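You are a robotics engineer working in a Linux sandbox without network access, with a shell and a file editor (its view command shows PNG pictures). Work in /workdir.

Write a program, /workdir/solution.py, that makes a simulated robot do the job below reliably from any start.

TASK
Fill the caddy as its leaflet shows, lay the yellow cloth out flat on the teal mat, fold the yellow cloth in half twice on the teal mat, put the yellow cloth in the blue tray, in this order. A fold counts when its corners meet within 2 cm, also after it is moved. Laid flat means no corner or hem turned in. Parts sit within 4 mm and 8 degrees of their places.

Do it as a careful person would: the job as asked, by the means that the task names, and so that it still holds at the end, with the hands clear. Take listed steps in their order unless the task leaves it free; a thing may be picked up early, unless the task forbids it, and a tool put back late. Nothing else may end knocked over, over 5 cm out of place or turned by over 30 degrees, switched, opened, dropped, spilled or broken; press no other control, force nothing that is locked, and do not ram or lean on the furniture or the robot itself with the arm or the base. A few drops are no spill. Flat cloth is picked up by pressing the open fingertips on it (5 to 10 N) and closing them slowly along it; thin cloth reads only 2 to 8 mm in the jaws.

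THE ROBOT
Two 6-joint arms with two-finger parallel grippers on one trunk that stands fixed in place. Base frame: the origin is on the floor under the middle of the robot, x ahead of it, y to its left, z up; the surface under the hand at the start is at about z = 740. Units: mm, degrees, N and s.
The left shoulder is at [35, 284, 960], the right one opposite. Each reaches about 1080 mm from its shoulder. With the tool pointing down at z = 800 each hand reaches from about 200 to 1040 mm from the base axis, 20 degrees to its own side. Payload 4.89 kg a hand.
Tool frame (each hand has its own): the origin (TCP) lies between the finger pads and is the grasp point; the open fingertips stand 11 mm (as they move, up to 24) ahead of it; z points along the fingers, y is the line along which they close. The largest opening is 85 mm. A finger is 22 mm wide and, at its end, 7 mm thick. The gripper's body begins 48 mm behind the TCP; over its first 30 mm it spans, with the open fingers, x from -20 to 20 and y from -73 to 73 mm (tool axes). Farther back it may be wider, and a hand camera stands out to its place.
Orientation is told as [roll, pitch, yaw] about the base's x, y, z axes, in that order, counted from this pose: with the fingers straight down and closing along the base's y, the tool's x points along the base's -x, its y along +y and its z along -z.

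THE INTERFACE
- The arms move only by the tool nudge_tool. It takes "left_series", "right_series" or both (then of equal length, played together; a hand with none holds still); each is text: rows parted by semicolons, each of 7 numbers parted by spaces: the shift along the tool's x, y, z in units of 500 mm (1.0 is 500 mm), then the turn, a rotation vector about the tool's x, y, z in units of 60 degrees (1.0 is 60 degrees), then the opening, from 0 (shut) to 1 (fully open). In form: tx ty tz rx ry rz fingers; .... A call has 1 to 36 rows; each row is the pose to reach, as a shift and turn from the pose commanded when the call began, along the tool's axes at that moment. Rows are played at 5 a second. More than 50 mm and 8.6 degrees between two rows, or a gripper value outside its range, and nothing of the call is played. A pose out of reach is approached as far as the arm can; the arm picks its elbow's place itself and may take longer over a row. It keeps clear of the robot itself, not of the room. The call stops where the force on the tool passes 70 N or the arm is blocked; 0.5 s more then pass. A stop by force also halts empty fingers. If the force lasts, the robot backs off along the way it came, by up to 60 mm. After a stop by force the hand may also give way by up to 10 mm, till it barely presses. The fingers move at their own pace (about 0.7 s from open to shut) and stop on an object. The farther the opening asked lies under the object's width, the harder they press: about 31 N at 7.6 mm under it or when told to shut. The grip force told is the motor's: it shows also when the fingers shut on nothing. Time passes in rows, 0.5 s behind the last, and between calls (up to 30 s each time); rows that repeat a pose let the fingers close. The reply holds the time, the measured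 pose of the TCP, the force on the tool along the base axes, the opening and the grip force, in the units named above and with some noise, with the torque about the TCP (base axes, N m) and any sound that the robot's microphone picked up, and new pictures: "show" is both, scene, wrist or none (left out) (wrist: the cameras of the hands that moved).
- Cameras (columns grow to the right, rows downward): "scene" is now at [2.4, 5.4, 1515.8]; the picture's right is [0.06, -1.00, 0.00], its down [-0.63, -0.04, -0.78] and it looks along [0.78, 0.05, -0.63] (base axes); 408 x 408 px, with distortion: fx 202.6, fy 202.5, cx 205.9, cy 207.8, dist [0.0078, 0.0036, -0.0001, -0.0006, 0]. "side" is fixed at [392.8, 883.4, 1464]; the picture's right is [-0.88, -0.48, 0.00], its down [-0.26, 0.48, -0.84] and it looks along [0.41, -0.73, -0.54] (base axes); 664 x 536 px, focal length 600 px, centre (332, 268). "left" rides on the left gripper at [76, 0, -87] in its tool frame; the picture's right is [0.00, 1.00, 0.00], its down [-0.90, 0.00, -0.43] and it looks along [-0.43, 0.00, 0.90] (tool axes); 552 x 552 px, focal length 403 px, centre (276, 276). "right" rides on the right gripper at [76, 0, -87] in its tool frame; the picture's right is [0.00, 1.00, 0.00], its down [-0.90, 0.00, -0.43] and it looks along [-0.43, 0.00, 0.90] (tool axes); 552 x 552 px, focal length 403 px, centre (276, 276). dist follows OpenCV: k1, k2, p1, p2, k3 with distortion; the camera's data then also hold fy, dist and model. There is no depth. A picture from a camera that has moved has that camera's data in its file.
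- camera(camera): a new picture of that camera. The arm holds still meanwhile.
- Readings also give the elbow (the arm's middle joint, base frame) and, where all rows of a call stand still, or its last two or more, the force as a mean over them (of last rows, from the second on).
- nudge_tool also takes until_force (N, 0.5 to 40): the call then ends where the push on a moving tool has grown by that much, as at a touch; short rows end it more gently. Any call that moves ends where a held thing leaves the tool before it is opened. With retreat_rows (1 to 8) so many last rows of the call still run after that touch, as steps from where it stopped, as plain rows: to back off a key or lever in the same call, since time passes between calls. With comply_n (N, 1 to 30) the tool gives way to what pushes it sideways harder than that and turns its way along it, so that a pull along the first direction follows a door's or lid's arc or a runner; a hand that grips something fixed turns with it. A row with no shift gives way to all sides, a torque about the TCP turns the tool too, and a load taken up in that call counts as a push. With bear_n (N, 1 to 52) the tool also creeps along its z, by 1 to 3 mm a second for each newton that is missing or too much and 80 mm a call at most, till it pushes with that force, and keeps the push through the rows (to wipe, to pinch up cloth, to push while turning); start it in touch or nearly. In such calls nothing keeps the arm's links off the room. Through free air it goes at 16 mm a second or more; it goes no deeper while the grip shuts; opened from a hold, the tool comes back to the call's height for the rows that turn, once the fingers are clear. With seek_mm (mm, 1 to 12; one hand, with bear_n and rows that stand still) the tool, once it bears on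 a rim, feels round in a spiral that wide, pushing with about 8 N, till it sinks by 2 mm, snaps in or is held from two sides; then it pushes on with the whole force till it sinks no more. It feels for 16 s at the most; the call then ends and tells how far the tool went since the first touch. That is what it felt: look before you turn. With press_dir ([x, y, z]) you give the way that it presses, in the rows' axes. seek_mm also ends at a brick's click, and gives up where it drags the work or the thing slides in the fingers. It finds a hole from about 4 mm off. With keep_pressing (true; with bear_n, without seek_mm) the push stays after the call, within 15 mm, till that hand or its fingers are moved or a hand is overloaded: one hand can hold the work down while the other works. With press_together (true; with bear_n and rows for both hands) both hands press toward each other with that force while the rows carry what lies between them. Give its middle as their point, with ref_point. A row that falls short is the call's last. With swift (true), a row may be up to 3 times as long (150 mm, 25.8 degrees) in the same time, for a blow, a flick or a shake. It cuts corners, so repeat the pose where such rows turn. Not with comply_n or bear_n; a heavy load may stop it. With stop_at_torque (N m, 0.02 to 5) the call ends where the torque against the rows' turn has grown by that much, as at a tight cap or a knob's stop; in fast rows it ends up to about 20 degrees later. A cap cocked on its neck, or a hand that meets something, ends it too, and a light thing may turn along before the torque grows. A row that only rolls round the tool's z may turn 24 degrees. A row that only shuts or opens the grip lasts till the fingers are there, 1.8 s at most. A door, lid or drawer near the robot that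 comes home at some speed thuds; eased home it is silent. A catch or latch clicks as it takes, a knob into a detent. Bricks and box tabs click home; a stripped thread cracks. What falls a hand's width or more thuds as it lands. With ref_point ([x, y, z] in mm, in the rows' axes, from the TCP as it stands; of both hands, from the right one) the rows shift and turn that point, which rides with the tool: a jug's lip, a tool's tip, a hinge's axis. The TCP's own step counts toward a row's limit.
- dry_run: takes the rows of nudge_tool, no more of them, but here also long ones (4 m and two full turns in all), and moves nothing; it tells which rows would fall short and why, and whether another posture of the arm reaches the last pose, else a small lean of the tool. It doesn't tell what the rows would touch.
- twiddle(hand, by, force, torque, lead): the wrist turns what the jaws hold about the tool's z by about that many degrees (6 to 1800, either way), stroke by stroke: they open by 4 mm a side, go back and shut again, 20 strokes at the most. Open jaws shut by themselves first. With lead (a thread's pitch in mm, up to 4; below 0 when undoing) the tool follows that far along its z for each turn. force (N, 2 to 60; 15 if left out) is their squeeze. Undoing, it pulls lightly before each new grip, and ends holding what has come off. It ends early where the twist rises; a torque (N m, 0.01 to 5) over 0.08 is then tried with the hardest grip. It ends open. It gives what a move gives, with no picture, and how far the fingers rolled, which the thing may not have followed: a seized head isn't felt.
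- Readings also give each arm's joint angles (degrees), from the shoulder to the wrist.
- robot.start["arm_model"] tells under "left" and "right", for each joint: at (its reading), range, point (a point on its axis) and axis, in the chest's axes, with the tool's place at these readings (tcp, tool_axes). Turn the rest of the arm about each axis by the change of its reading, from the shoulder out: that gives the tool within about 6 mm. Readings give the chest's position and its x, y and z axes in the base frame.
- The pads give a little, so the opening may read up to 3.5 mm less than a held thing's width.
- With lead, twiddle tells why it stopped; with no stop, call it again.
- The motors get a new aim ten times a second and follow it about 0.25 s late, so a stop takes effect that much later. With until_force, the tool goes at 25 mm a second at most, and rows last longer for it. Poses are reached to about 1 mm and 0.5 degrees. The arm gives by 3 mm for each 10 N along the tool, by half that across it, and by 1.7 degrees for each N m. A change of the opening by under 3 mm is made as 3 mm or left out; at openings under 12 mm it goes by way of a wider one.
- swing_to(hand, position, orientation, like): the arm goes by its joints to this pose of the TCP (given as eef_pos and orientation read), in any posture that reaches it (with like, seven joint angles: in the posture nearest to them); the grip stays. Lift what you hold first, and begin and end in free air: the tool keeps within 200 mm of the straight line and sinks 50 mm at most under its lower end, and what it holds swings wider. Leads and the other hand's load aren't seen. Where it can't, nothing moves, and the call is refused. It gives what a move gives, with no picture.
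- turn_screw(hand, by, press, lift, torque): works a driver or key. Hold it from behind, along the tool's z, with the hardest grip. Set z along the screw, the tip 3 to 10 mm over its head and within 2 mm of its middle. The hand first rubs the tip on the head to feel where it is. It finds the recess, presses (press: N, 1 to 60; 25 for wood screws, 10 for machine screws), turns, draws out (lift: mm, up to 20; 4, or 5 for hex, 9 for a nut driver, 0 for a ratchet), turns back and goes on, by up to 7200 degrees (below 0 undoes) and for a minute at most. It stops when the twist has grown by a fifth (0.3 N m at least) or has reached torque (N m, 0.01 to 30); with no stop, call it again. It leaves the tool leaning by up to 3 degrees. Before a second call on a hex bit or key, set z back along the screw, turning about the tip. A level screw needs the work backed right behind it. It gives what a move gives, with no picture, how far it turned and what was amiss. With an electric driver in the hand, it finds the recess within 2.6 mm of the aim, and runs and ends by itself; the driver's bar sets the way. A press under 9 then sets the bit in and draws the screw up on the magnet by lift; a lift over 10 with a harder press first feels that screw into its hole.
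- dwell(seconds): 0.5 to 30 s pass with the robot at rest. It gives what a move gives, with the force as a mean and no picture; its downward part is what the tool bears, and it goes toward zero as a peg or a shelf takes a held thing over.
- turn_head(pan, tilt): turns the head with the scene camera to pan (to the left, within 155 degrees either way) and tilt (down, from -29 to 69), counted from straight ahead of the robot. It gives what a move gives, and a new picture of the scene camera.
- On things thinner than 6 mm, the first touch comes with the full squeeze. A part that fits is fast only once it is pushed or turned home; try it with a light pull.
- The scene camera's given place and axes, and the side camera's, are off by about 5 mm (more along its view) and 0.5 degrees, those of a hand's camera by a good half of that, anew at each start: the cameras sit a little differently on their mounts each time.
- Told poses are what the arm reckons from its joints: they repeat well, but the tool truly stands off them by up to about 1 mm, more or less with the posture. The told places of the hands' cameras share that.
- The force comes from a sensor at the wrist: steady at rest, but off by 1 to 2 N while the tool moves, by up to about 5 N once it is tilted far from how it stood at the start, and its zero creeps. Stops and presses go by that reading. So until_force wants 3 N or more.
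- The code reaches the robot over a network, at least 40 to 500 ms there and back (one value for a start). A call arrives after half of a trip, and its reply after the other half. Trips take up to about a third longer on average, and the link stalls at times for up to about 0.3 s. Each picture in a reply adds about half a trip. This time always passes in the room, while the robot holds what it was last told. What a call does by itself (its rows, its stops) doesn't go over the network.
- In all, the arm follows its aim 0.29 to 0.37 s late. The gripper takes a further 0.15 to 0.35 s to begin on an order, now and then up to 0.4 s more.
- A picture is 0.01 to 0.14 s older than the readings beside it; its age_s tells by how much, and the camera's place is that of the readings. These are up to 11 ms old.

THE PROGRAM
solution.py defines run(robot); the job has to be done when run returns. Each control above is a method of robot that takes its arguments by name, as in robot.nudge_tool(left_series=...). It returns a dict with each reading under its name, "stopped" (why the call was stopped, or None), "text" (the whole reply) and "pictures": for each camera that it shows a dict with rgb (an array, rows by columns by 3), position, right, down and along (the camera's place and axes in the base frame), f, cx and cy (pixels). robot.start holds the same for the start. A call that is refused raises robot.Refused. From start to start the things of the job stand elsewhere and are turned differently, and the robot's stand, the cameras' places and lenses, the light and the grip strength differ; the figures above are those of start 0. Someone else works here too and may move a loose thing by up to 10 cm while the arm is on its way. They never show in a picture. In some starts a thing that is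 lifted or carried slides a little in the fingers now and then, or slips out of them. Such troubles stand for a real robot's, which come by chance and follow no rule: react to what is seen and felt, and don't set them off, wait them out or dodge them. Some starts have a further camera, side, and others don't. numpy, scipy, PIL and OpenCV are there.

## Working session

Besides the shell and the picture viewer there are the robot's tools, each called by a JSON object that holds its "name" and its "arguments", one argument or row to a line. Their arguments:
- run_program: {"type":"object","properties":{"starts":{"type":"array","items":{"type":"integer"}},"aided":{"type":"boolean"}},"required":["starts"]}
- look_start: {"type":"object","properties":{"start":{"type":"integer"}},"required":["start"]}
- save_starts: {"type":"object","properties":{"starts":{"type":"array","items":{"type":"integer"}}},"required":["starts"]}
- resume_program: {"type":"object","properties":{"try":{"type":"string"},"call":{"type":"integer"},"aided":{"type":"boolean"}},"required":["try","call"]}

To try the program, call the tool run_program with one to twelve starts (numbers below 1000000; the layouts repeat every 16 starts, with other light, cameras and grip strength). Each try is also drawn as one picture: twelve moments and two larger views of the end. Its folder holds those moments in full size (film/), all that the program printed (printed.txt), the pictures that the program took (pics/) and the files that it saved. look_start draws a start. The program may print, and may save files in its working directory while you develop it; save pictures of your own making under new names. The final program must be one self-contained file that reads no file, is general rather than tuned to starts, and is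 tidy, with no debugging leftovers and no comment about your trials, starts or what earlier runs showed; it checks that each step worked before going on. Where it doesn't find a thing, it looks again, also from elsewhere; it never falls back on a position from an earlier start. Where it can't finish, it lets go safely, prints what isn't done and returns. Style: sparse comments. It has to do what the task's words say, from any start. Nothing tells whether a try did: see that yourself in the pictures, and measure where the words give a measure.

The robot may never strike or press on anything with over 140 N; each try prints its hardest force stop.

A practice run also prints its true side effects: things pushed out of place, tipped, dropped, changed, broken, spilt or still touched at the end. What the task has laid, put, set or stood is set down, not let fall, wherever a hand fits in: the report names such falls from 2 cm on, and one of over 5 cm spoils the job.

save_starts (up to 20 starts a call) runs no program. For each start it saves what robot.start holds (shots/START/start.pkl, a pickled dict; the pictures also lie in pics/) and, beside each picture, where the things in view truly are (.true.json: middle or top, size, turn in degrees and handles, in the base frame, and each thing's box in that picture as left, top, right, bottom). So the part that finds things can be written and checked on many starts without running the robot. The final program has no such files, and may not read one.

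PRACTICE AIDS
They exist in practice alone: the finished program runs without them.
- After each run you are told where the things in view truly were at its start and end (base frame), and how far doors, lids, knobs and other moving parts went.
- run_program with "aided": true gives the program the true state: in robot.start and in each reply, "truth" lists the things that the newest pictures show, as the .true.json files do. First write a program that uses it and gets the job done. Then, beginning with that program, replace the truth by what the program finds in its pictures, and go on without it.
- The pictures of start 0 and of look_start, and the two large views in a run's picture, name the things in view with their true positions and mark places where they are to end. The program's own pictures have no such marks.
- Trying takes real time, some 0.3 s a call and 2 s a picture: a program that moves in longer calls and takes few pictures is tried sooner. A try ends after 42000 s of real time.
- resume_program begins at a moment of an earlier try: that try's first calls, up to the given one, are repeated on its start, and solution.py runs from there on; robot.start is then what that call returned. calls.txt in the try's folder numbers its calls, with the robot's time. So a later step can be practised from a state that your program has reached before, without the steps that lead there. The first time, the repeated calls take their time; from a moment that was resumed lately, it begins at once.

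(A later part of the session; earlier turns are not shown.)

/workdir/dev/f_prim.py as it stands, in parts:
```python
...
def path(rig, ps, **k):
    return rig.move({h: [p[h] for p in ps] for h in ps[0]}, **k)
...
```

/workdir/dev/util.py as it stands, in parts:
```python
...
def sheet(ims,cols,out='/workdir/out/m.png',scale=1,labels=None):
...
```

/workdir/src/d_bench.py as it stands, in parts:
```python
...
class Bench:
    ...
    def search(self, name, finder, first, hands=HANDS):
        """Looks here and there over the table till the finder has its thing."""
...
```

```bash
cd /workdir; for s in 0 1; do echo == $s; sed -n '/FILLED/,$p' runs/035_start$s/log.txt | cut -c1-260; done
```

```text
== 0
[118 250s 334r] FILLED | 
[123 261s 346r] @find 2 0.27 | T 89,-359,3 173,-432,10 179,-311,44 124,-190,1 o=0.27 d=112,126,139,173,110,247
[125 266s 351r] @hover [126.9 -194.1] [114.6 -266.9] [126 -274] [23.8] 1.90 | T 89,-359,3 173,-432,10 179,-311,44 124,-190,1 o=0.27 d=112,126,139,173,110,247
[127 272s 373r] press 0.8 [126.1 -274.1 0.3] | 
[128 273s 385r] press 5.0 [126.4 -274.4 -0.2] | 
[129 274s 397r] press 5.6 [126.8 -274.6 -0.4] | 
[130 276s 409r] press 7.6 [127.2 -274.8 -0.5] | 
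[132 288s 533r] @@pinched [126 -274] 99.41 0 2.4 | T 88,-358,1 181,-427,9 182,-291,34 134,-220,1 o=0.23 d=116,138,92,145,120,212
[134 293s 576r] swept (70, 390, 0) [(2.4, [57, -286, 393])] | 
[136 303s 654r] @@swept (0, 130, 0) [(2.4, [35, -49, 133])] | T 4,-129,3 -57,23,3 62,-81,50 -6,-32,88 o=0.2 d=164,165,92,129,89,113
[139 308s 695r] @trailed 0.5 180.01 False | T 4,-129,3 -57,23,3 62,-81,49 -6,-32,88 o=0.2 d=164,165,92,129,88,113
[140 311s 723r] swept ((215.01), 0, -22) [(2.4, [-180, -50, 135])] | 
[141 314s 756r] @@SETBACK stopped in row 13 (right hand): the force on the tool passed its limit at 100 N (the readings are from after the stop) (hand on the other arm); the commanded pose is now the measured one | T -145,-118,3 -187,33,3 -143,-94,41 -192,-35,
[152 337s 888r] @find 2 0.25 | T -66,-123,3 -118,57,3 35,-38,3 -74,24,15 o=0.26 d=187,180,126,148,132,56
[154 340s 891r] @hover [47.9 47.3] [-25.9 45 ] [-15 44] [38.2] 13.33 | T -66,-123,3 -118,57,3 35,-38,3 -74,24,15 o=0.26 d=187,180,126,148,132,56
[156 345s 910r] press 1.0 [-14.3 44.5 12.8] | 
[157 346s 919r] press 4.8 [-14.1 45 11.9] | 
[158 348s 929r] press -0.4 [-14 43.9 7.9] | 
[159 349s 939r] press 1.6 [-13.9 44.1 5.7] | 
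[162 361s 1087r] @@pinched [-15 44] 146.93 0 6.1 | T -68,-116,3 -81,70,3 28,-28,37 -71,28,22 o=0.24 d=186,150,115,145,135,47
[164 365s 1145r] swept (70, 390, 0) [(4.8, [-73, 6, 393])] | 
[165 372s 1247r] @@swept (0, 130, 0) [(5.1, [35, -48, 133])] | T 65,-124,3 25,-52,54 82,-98,72 2,-80,99 o=0.12 d=97,76,87,123,75,58
[168 378s 1315r] @trailed 0.18 287.0 False | T 65,-124,3 24,-52,54 82,-98,72 2,-80,99 o=0.12 d=97,77,87,123,75,57
[169 382s 1377r] swept ((322.0), 0, -22) [(5.1, [-287, -48, 135])] | 
[171 387s 1445r] pressed [((204.66), [2.4, 1.5, -3.3])] | 
[172 388s 1463r] @@slid [-322 0] 0.0 None [([-232.8, -17.3, 208.4], [2.7, 2.7, -2.9])] | T -286,-117,-14 -309,-40,60 -259,-95,54 -326,-75,105 o=0.12 d=109,75,87,132,76,59
[176 391s 1504r] @tip -115.99 | T -282,-115,-12 -311,-42,61 -257,-94,57 -326,-78,106 o=0.12 d=107,75,86,131,76,60
[178 395s 1560r] pressed [((213.06), [0.1, -0.2, -1 ])] | 
[179 396s 1577r] @@slid [113.4 0 ] 0.0 None [([-241.5, -35.8, 216.4], [0.2, -0.2, -0.9])] | T -281,-115,-16 -310,-40,58 -257,-93,53 -326,-76,101 o=0.12 d=109,75,86,131,76,58
[183 399s 1620r] @tip -116.65 | T -282,-117,-13 -312,-42,59 -258,-94,56 -328,-78,104 o=0.12 d=108,75,86,132,77,60
[185 402s 1664r] pressed [((220.56), [1.5, 4.4, 2.2])] | 
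[186 403s 1682r] @@slid [114.3 0 ] 0.0 None [([-241.4, -37.9, 224.2], [5.2, -0.7, -2.7])] | T -279,-115,-18 -311,-41,55 -257,-92,52 -328,-77,99 o=0.12 d=109,74,86,132,77,59
[190 406s 1727r] @tip -115.99 | T -282,-118,-13 -311,-42,58 -258,-94,55 -328,-77,104 o=0.12 d=108,74,87,132,76,60
[191 408s 1756r] @@SETBACK stopped in row 2 (right hand): the arm was blocked (hand on the other arm); the commanded pose is now the measured one | T -272,-113,-36 -323,-74,37 -253,-110,31 -327,-103,79 o=0.12 d=97,79,88,128,70,51
[202 432s 1915r] @find 2 0.19 | T -11,-64,3 -9,-21,3 51,-60,7 -83,-55,3 o=0.2 d=43,72,134,73,62,81
[204 437s 1918r] @hover [15.8 38 ] [-41.2 -8.9] [-39 -16] [30.6] 3.31 | T -11,-64,3 -9,-21,3 51,-60,7 -83,-55,3 o=0.2 d=43,72,134,73,62,81
[206 442s 1937r] press -0.6 [-38.5 -16.8 7 ] | 
[207 444s 1945r] press 2.8 [-38.1 -16.5 5.5] | 
[208 445s 1951r] press 5.5 [-37.6 -16.4 5.1] | 
[209 446s 1957r] press 6.2 [-38 -16.3 5 ] | 
[211 460s 2088r] @@pinched [-39 -16] 94.28 0 4.1 | T -11,-55,3 -16,-6,3 71,23,8 -101,-47,3 o=0.21 d=49,92,186,90,113,94
[213 464s 2119r] swept (70, 390, 0) [(4.1, [-99, -52, 392])] | 
[215 474s 2214r] @@swept (0, 130, 0) [(3.7, [35, -49, 133])] | T 10,10,4 22,-29,3 13,38,58 44,-111,56 o=0.13 d=41,87,152,136,61,100
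[218 480s 2259r] @trailed 0.33 246.37 False | T 8,9,4 22,-29,3 12,38,58 44,-111,56 o=0.13 d=41,87,152,136,61,100
[219 484s 2307r] swept ((281.37), 0, -22) [(3.7, [-247, -50, 135])] | 
[220 486s 2348r] @@SETBACK stopped in row 8 (left hand): the force on the tool passed its limit at 75 N (the readings are from after the stop) (hand on the other arm); the commanded pose is now the measured one | T -270,24,21 -274,-27,-10 -262,38,72 -240,-106,
[231 511s 2516r] @find 2 0.22 | T -25,82,3 -88,-30,3 -41,110,3 18,-71,3 o=0.23 d=129,148,190,159,32,114
[233 514s 2519r] @hover [34.2 -74.6] [-31.8 -41.5] [-27 -39] [20.4] 0.33 | T -25,82,3 -88,-30,3 -41,110,3 18,-71,3 o=0.23 d=129,148,190,159,32,114
[235 519s 2545r] press 1.6 [-27.1 -38.4 3.5] | 
[236 521s 2560r] press 5.7 [-26.8 -38.3 3 ] | 
[237 522s 2577r] press 7.4 [-26.5 -38.4 3 ] | 
[239 534s 2725r] @@pinched [-27 -39] 142.49 0 2.4 | T -15,80,3 -83,-33,3 -74,99,7 -17,-76,12 o=0.2 d=132,132,184,156,62,79
[240 534s 2725r] LATE | 
== 1
[135 267s 374r] FILLED | 
[140 278s 387r] @find 2 0.25 | T 85,-361,1 128,-467,1 117,-466,24 230,-258,1 o=0.28 d=114,26,238,178,112,233
[142 283s 392r] @hover [227.2 -262.7] [163.6 -300.2] [178 -322] [28.2] 1.84 | T 85,-361,1 128,-467,1 117,-466,24 230,-258,1 o=0.28 d=114,26,238,178,112,233
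[144 288s 411r] press 1.4 [178.9 -321.7 0.9] | 
[145 290s 420r] press 4.9 [179.1 -321.8 0.7] | 
[146 291s 427r] press 6.6 [179.1 -321.7 0.6] | 
[148 297s 489r] @@pinched [178 -322] 76.89 16 2.0 | T 82,-357,1 136,-463,1 127,-448,20 219,-277,1 o=0.25 d=119,26,195,159,103,204
[150 302s 533r] swept (70, 390, 0) [(2.0, [108, -337, 392])] | 
[152 314s 637r] @@swept (0, 130, 0) [(2.0, [35, -65, 134])] | T 85,-76,3 -118,-112,7 -32,-6,3 -2,-38,85 o=0.21 d=206,137,93,125,136,158
[155 319s 688r] @trailed 0.48 129.37 False | T 85,-76,3 -118,-112,7 -32,-6,3 -2,-38,84 o=0.21 d=206,137,92,125,136,158
[156 321s 710r] swept ((164.37), 0, -22) [(2.0, [-129, -65, 136])] | 
[158 326s 754r] pressed [((129.59), [6 , 1.9, -10.8])] | 
[159 329s 785r] @@slid [-164.4 0 ] 0.0 None [([-206.6, -113.8, 116.4], [19.8, -1 , -2.7])] | T -27,-118,6 -151,-96,7 -73,-1,27 -139,-31,82 o=0.17 d=126,125,91,161,127,100
[163 335s 845r] @tip 94.01 | T -28,-118,6 -151,-96,7 -73,-1,27 -140,-30,82 o=0.17 d=125,125,91,161,127,101
[164 337s 868r] swept ((129.01), 0, -22) [(2.0, [-258, -66, 137])] | 
[166 341s 905r] pressed [((192.89), [-2.6, -0.1, 2.7])] | 
[167 342s 915r] @@slid [-129 0] 0.0 None [([-266.7, -110.8, 197 ], [-3 , -1.7, 2.4])] | T -163,-131,11 -259,-91,-39 -183,-14,24 -269,-31,83 o=0.17 d=115,125,106,163,119,136
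[171 346s 945r] @tip -38.76 | T -164,-132,11 -259,-91,-39 -182,-15,23 -269,-30,84 o=0.17 d=115,125,107,164,119,138
[172 347s 963r] @@SETBACK stopped in row 5 (left hand): the force on the tool passed its limit at 73 N (the readings are from after the stop) (hand on the other arm); the commanded pose is now the measured one | T -168,-126,24 -259,-92,-39 -173,-13,20 -271,-29
[183 371s 1121r] @find 2 0.25 | T -41,-100,3 -172,-52,7 -103,46,5 -82,18,12 o=0.25 d=140,120,36,125,159,114
[185 375s 1125r] @hover [25.2 -4.4] [-47.5 8.2] [-43 -8] [34] 6.77 | T -41,-100,3 -172,-52,7 -103,46,5 -82,18,12 o=0.25 d=140,120,36,125,159,114
[187 380s 1150r] press 1.5 [-42.7 -8.2 2.3] | 
[188 381s 1164r] press 4.9 [-42.7 -8 1.8] | 
[189 383s 1178r] press 7.3 [-42.5 -8.5 1.5] | 
[191 389s 1259r] @@pinched [-43 -8] 100.48 0 4.0 | T -24,-99,3 -164,-63,7 -95,36,4 -73,10,10 o=0.24 d=145,121,35,120,153,117
[193 393s 1304r] swept (70, 390, 0) [(3.6, [-99, -49, 394])] | 
[195 403s 1428r] @@swept (0, 130, 0) [(3.6, [34, -65, 133])] | T 49,6,3 -40,-108,5 28,-89,44 17,-96,110 o=0.17 d=145,81,67,151,106,120
[198 408s 1492r] @trailed 0.44 206.24 False | T 49,6,3 -40,-108,5 28,-90,43 17,-96,110 o=0.17 d=145,80,68,151,106,120
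[199 412s 1529r] swept ((241.24), 0, -22) [(3.6, [-207, -64, 135])] | 
[200 414s 1561r] @@SETBACK stopped in row 10 (left hand): the force on the tool passed its limit at 80 N (the readings are from after the stop) (hand on the other arm); the commanded pose is now the measured one | T -101,3,3 -173,-117,6 -191,-109,30 -222,-105,
[211 436s 1719r] @find 2 0.22 | T -2,92,3 -91,-70,5 -28,-32,4 -53,-52,7 o=0.23 d=185,74,32,153,127,42
[213 440s 1724r] @hover [-2.1 89.7] [-43.2 28.4] [-35 22] [27.4] 3.19 | T -2,92,3 -91,-70,5 -28,-32,4 -53,-52,7 o=0.23 d=185,74,32,153,127,42
[215 445s 1748r] press 1.6 [-34.8 22.5 2.4] | 
[216 446s 1762r] press 4.2 [-34.8 22.5 2 ] | 
[217 448s 1774r] press 6.7 [-35.3 22.3 1.6] | 
[219 454s 1850r] @@pinched [-35 22] 101.73 0 3.6 | T -33,75,3 -93,-64,6 -40,-21,7 -74,-33,11 o=0.21 d=151,68,36,116,96,37
[221 459s 1882r] swept (70, 390, 0) [(3.6, [-90, -20, 393])] | 
[223 469s 1958r] @@swept (0, 130, 0) [(3.6, [35, -64, 133])] | T 14,-50,79 -31,-24,3 -6,-88,6 39,-118,73 o=0.13 d=92,69,86,73,85,137
[226 474s 2000r] @trailed 0.35 212.37 False | T 14,-50,79 -31,-24,3 -6,-88,6 39,-118,72 o=0.13 d=92,69,85,73,85,136
[227 478s 2029r] swept ((247.37), 0, -22) [(3.6, [-212, -65, 134])] | 
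[228 481s 2066r] @@SETBACK stopped in row 13 (right hand): the force on the tool passed its limit at 79 N (the readings are from after the stop) (hand on the other arm); the commanded pose is now the measured one | T -217,-42,74 -247,-2,0 -218,-103,5 -193,-124
[239 503s 2164r] @find 2 0.22 | T -70,20,25 -112,38,3 -92,-58,15 35,-77,3 o=0.22 d=51,99,129,145,82,187
[241 506s 2167r] @hover [36.6 -73 ] [-31 -43.2] [-30 -32] [34.2] 1.61 | T -70,20,25 -112,38,3 -92,-58,15 35,-77,3 o=0.22 d=51,99,129,145,82,187
[243 511s 2184r] press 0.5 [-30 -32.2 2.6] | 
[244 512s 2193r] press 5.5 [-29.7 -32 1.7] | 
[245 514s 2202r] press 5.1 [-29.7 -32 1.7] | 
[246 515s 2214r] press 7.2 [-29.3 -31.8 1.5] | 
[248 521s 2276r] @@pinched [-30 -32] 148.71 0 3.2 | T -60,5,22 -111,23,3 -90,-62,3 13,-76,3 o=0.19 d=57,88,104,111,76,159
[250 525s 2324r] swept (70, 390, 0) [(3.2, [-88, -71, 393])] | 
[251 532s 2408r] @@swept (0, 130, 0) [(3.2, [35, -64, 133])] | T 2,-55,107 9,-92,38 -5,-95,65 71,-71,77 o=0.09 d=79,31,81,77,58,76
[254 537s 2453r] @trailed 0.2 277.09 False | T 2,-55,107 10,-92,38 -4,-95,65 71,-71,77 o=0.1 d=79,31,80,77,58,75
[255 541s 2487r] swept ((312.09), 0, -22) [(3.2, [-277, -63, 135])] | 
[257 545s 2532r] pressed [((191.59), [-0.6, -0.4, 1.1])] | 
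[258 546s 2544r] @@slid [-312.1 0 ] 0.0 None [([-204.6, -12.7, 194.7], [0.2, 1.8, 0.7])] | T -310,-55,119 -298,-92,39 -301,-110,68 -262,-68,66 o=0.08 d=89,34,57,73,76,51
[262 549s 2586r] @tip -80.99 | T -311,-53,119 -301,-89,37 -300,-110,70 -261,-67,68 o=0.08 d=90,39,58,73,76,55
[263 553s 2636r] @@SETBACK stopped in row 15 (left hand): the force on the tool passed its limit at 85 N (the readings are from after the stop) (hand on the other arm); the commanded pose is now the measured one | T -278,-60,85 -298,-93,20 -287,-124,61 -245,-7
[274 575s 2804r] @find 2 0.13 | T -58,-10,5 -40,-55,3 -26,-67,5 36,-26,7 o=0.14 d=49,19,74,95,65,81
[274 575s 2804r] LATE | 
```

```bash
cd /workdir; cat dev/osheet.py dev/util.py; ls runs/035_start0 | head -80
```

```text
import sys,os,re; sys.path.insert(0,'/workdir/dev')
from util import *
# osheet.py RUN STARTS TAGS [first count cols scale]: outline drawings
run,starts,tags=sys.argv[1:4]; a=sys.argv[4:]+['0','99','8','.42'][len(sys.argv)-4:]
ims=[];lab=[]
for s in starts.split(','):
    d=f'/workdir/runs/{run}_start{s}'; ns=[int(m[0]) for m in re.findall(r'^\[(\d+) \S+ \S+\] @(%s) '%tags,open(d+'/log.txt').read(),re.M)]
    ns=[n for n in ns if os.path.exists(f'{d}/o_{n:04d}.jpg')][int(a[0]):][:int(a[1])]
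    for n in ns: ims.append(f'{d}/o_{n:04d}.jpg'); lab.append(f'{s}:{n}')
sheet(ims,int(a[2]),scale=float(a[3]),labels=lab)
import json,glob,numpy as np,cv2
from PIL import Image
def pic(path):
    d=json.load(open(path[:-4]+'.json')); d={k:(np.array(v,float) if isinstance(v,list) else v) for k,v in d.items()}
    d['rgb']=np.array(Image.open(path).convert('RGB')); return d
def truth(s):
    T={}
    for f in glob.glob(f'/workdir/shots/{s}/pics/*.true.json'):
        for t in json.load(open(f))['things']: T[t['name']]=t
    return T
def sheet(ims,cols,out='/workdir/out/m.png',scale=1,labels=None):
    ims=[np.array(Image.open(i).convert('RGB')) if isinstance(i,str) else i for i in ims]
    ims=[np.dstack([i]*3) if i.ndim==2 else i for i in ims]
    ims=[cv2.resize(np.ascontiguousarray(i).astype(np.uint8),None,fx=scale,fy=scale,interpolation=cv2.INTER_AREA if scale<1 else cv2.INTER_CUBIC) for i in ims]
    h=max(i.shape[0] for i in ims);w=max(i.shape[1] for i in ims)
    S=np.zeros((h*((len(ims)-1)//cols+1),w*cols,3),np.uint8)
    for k,i in enumerate(ims):
        if labels: cv2.putText(i,str(labels[k]),(4,16),0,.5,(255,0,0),2)
        S[k//cols*h:k//cols*h+i.shape[0],k%cols*w:k%cols*w+i.shape[1]]=i
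    Image.fromarray(S).save(out)
def load():
    ns={}
    for f in sorted(glob.glob('/workdir/src/[a-z]_*.py')): exec(compile(open(f).read(),f,'exec'),ns)
    return ns
def draw(view,pts,im=None,col=(0,255,0),k=1):
    if im is None: im=cv2.resize(view.rgb.astype(np.uint8),None,fx=k,fy=k,interpolation=cv2.INTER_CUBIC)
    for u,v in view.project(pts):
        if abs(u)<1e4 and abs(v)<1e4: cv2.circle(im,(int(((u+.5)*k-.5)*16),int(((v+.5)*k-.5)*16)),16,col,-1,cv2.LINE_AA,4)
    return im
calls.txt
film
film.png
log.txt
o_0123.jpg
o_0125.jpg
o_0139.jpg
o_0152.jpg
o_0154.jpg
o_0168.jpg
o_0176.jpg
o_0183.jpg
o_0190.jpg
o_0202.jpg
o_0204.jpg
o_0218.jpg
o_0231.jpg
o_0233.jpg
p_0132_side.jpg
p_0136_side.jpg
p_0141_side.jpg
p_0162_side.jpg
p_0165_side.jpg
p_0172_side.jpg
p_0179_side.jpg
p_0186_side.jpg
p_0191_side.jpg
p_0211_side.jpg
p_0215_side.jpg
p_0220_side.jpg
p_0239_side.jpg
pics
printed.txt
solution.py
state.pkl
truth.jsonl
```

```bash
cd /workdir; python3 -c "
import sys; sys.path.insert(0,'dev')
from util import *
d='runs/035_start0/'
sheet([d+f for f in ['p_0132_side.jpg','p_0136_side.jpg','p_0141_side.jpg','p_0165_side.jpg','o_0139.jpg','o_0168.jpg']],3,scale=.8)
"; for s in 2 3 4 5 6 7 8 10 11 13; do echo == $s; sed -n '/FILLED/,$p' runs/035_start$s/log.txt | grep -E "pinched|trailed" | head -2| cut -c1-200; done
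```

```text
== 2
[180 372s 635r] @@pinched [133 -298] 72.52 0 4.8 | T 76,-350,1 141,-446,5 91,-321,28 132,-237,0 o=0.2 d=117,137,98,126,42,209
[187 393s 835r] @trailed 0.45 208.19 False | T 30,-93,2 -20,25,2 56,-69,85 -7,-36,50 o=0.15 d=128,146,79,83,90,79
== 3
[151 309s 547r] @@pinched [149 -338] 104.25 8 3.1 | T 56,-374,1 123,-474,3 158,-409,1 169,-246,1 o=0.26 d=120,74,163,171,108,233
[158 331s 782r] @trailed 0.29 269.61 False | T 24,-153,3 82,-77,6 78,-39,59 -9,-43,34 o=0.17 d=96,65,91,119,138,101
== 4
[143 315s 572r] @@pinched [150 -338] 95.21 0 2.7 | T 108,-385,0 221,-473,6 209,-436,29 138,-260,0 o=0.23 d=143,45,192,129,117,228
[150 338s 812r] @trailed 0.22 276.39 False | T 40,-127,17 48,2,3 114,-39,64 -8,-50,55 o=0.16 d=130,99,123,98,124,92
== 5
[132 284s 468r] @@pinched [186 -249] 105.96 16 2.4 | T 94,-285,0 127,-406,0 172,-383,0 251,-219,0 o=0.25 d=125,51,182,170,125,224
[139 306s 714r] @trailed 0.29 240.00 False | T 21,-38,2 19,-155,10 100,-123,49 19,-3,87 o=0.17 d=117,95,150,92,125,170
== 6
[144 322s 550r] @@pinched [155 -296] 84.45 16 2.4 | T 73,-334,1 129,-443,15 188,-319,27 187,-258,1 o=0.2 d=123,138,66,137,119,194
[151 345s 780r] @trailed 0.32 219.00 False | T 88,-113,3 -11,-60,36 86,-62,45 14,-56,82 o=0.13 d=117,97,81,122,66,53
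== 7
[134 278s 492r] @@pinched [132 -331] 76.79 0 2.9 | T 93,-318,4 134,-447,8 79,-332,39 230,-260,0 o=0.19 d=135,131,172,149,40,210
[141 298s 711r] @trailed 0.28 232.26 False | T 12,-47,61 54,18,5 51,-113,144 -16,-25,5 o=0.12 d=96,191,177,66,113,83
== 8
[132 269s 444r] @@pinched [152 -247] 78.61 8 2.3 | T 64,-310,1 129,-404,1 158,-378,31 158,-183,3 o=0.28 d=114,49,197,158,120,223
[139 291s 656r] @trailed 0.33 229.13 False | T 25,-154,3 -19,-66,7 42,-3,3 8,-66,65 o=0.14 d=98,88,95,109,152,64
== 10
[132 336s 576r] @@pinched [115 -318] 96.57 0 3.1 | T 44,-401,2 112,-491,3 68,-431,27 115,-300,0 o=0.21 d=113,78,142,123,46,191
[139 358s 764r] @trailed 0.49 96.00 False | T -73,-93,2 -150,-8,5 2,-130,43 23,-48,97 o=0.22 d=115,198,100,143,93,200
== 11
[171 376s 702r] @@pinched [192 -298] 85.29 16 3.3 | T 106,-331,1 180,-444,8 172,-382,27 201,-203,6 o=0.23 d=135,65,182,159,87,242
[178 398s 915r] @trailed 0.21 232.02 False | T 7,-140,3 16,6,3 58,-45,53 -34,-9,45 o=0.15 d=146,83,99,144,119,67
== 13
[133 271s 441r] @@pinched [147 -269] 105.32 8 2.3 | T 92,-311,1 160,-419,5 117,-397,16 117,-240,1 o=0.19 d=128,50,158,75,91,184
[140 293s 640r] @trailed 0.39 93.81 False | T -68,-39,3 -161,18,8 21,-112,3 22,-87,88 o=0.2 d=109,224,89,133,115,226
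```

View /workdir/out/m.png

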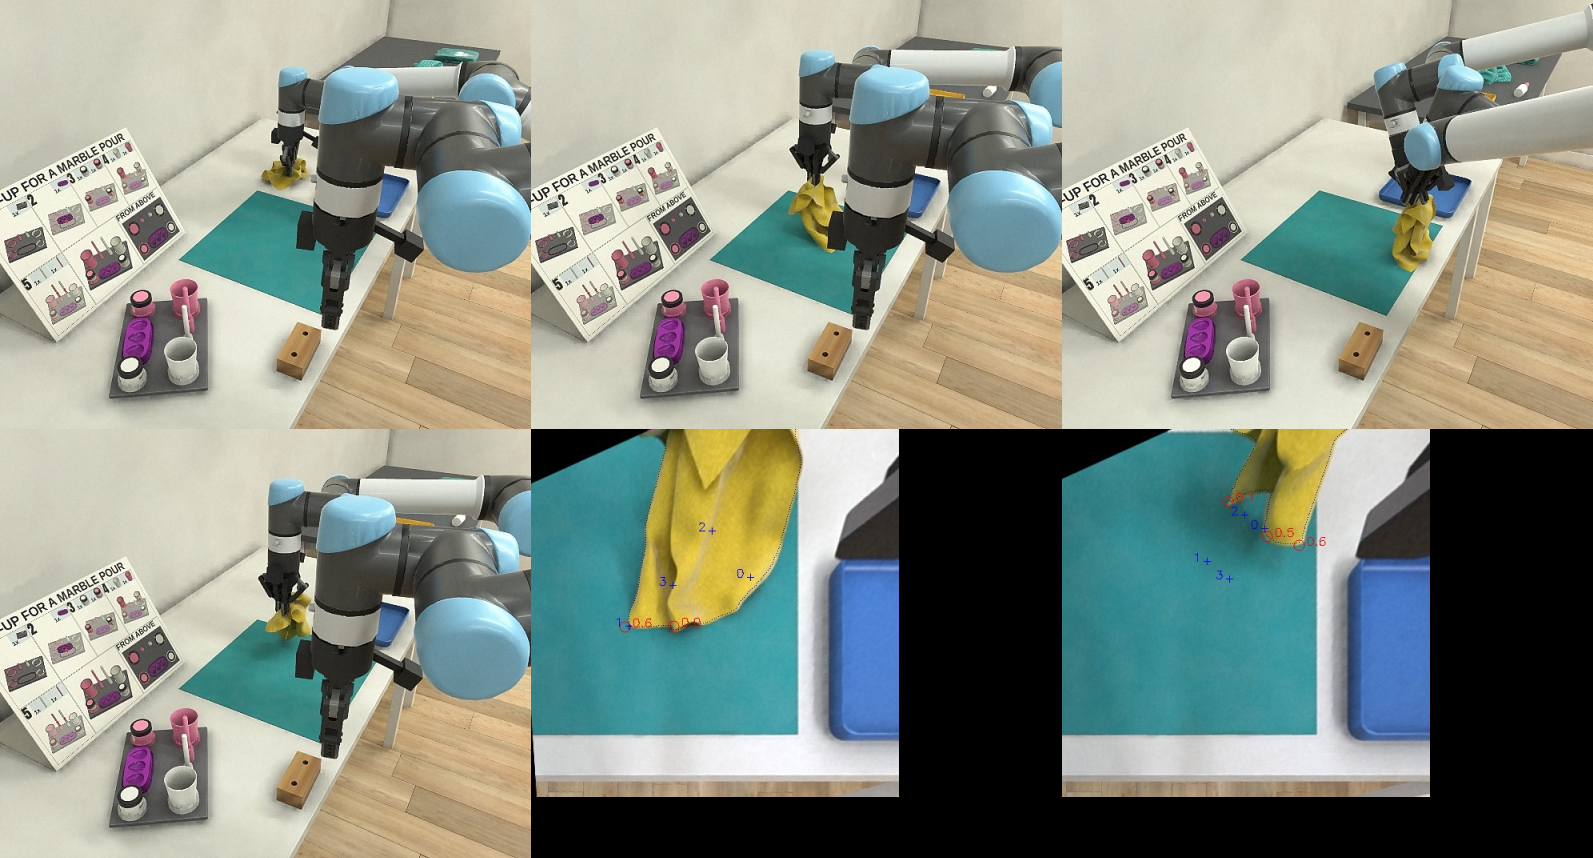

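```bash
cd /workdir; python3 -c "
import sys,re,glob; sys.path.insert(0,'dev')
from util import *
ims=[];lab=[]
for s in [0,1,2,3,4,5,6,7,8,10,11,13]:
    d=f'runs/035_start{s}/'; L=open(d+'log.txt').read()
    n=int(re.search(r'^\[(\d+) \S+ \S+\] @trailed',L,re.M)[1])
    ps=sorted(glob.glob(d+'pics/*_left.png'))
    import json
    ims.append(d+f'o_{n:04d}.jpg'); lab.append(s)
sheet(ims,4,scale=.8,labels=lab)
"; ls runs/035_start0/pics | tail -30; sed -n 130,142p runs/035_start0/calls.txt | cut -c1-200
```

```text
219_left.json
219_left.png
224_side.json
224_side.png
227_left.json
227_left.png
229_side.json
229_side.png
238_right.json
238_right.png
240_right.json
240_right.png
242_right.json
242_right.png
251_side.json
251_side.png
255_side.json
255_side.png
257_left.json
257_left.png
261_side.json
261_side.png
269_right.json
269_right.png
272_right.json
272_right.png
274_right.json
274_right.png
281_side.json
281_side.png
130 276.0 s nudge_tool
131 286.8 s nudge_tool
132 288.1 s nudge_tool
133 288.2 s camera
134 292.9 s nudge_tool
135 301.0 s nudge_tool
136 302.6 s nudge_tool
137 302.8 s camera
138 307.9 s nudge_tool
139 308.1 s camera
140 311.3 s nudge_tool
141 314.4 s nudge_tool
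142 314.6 s camera
```

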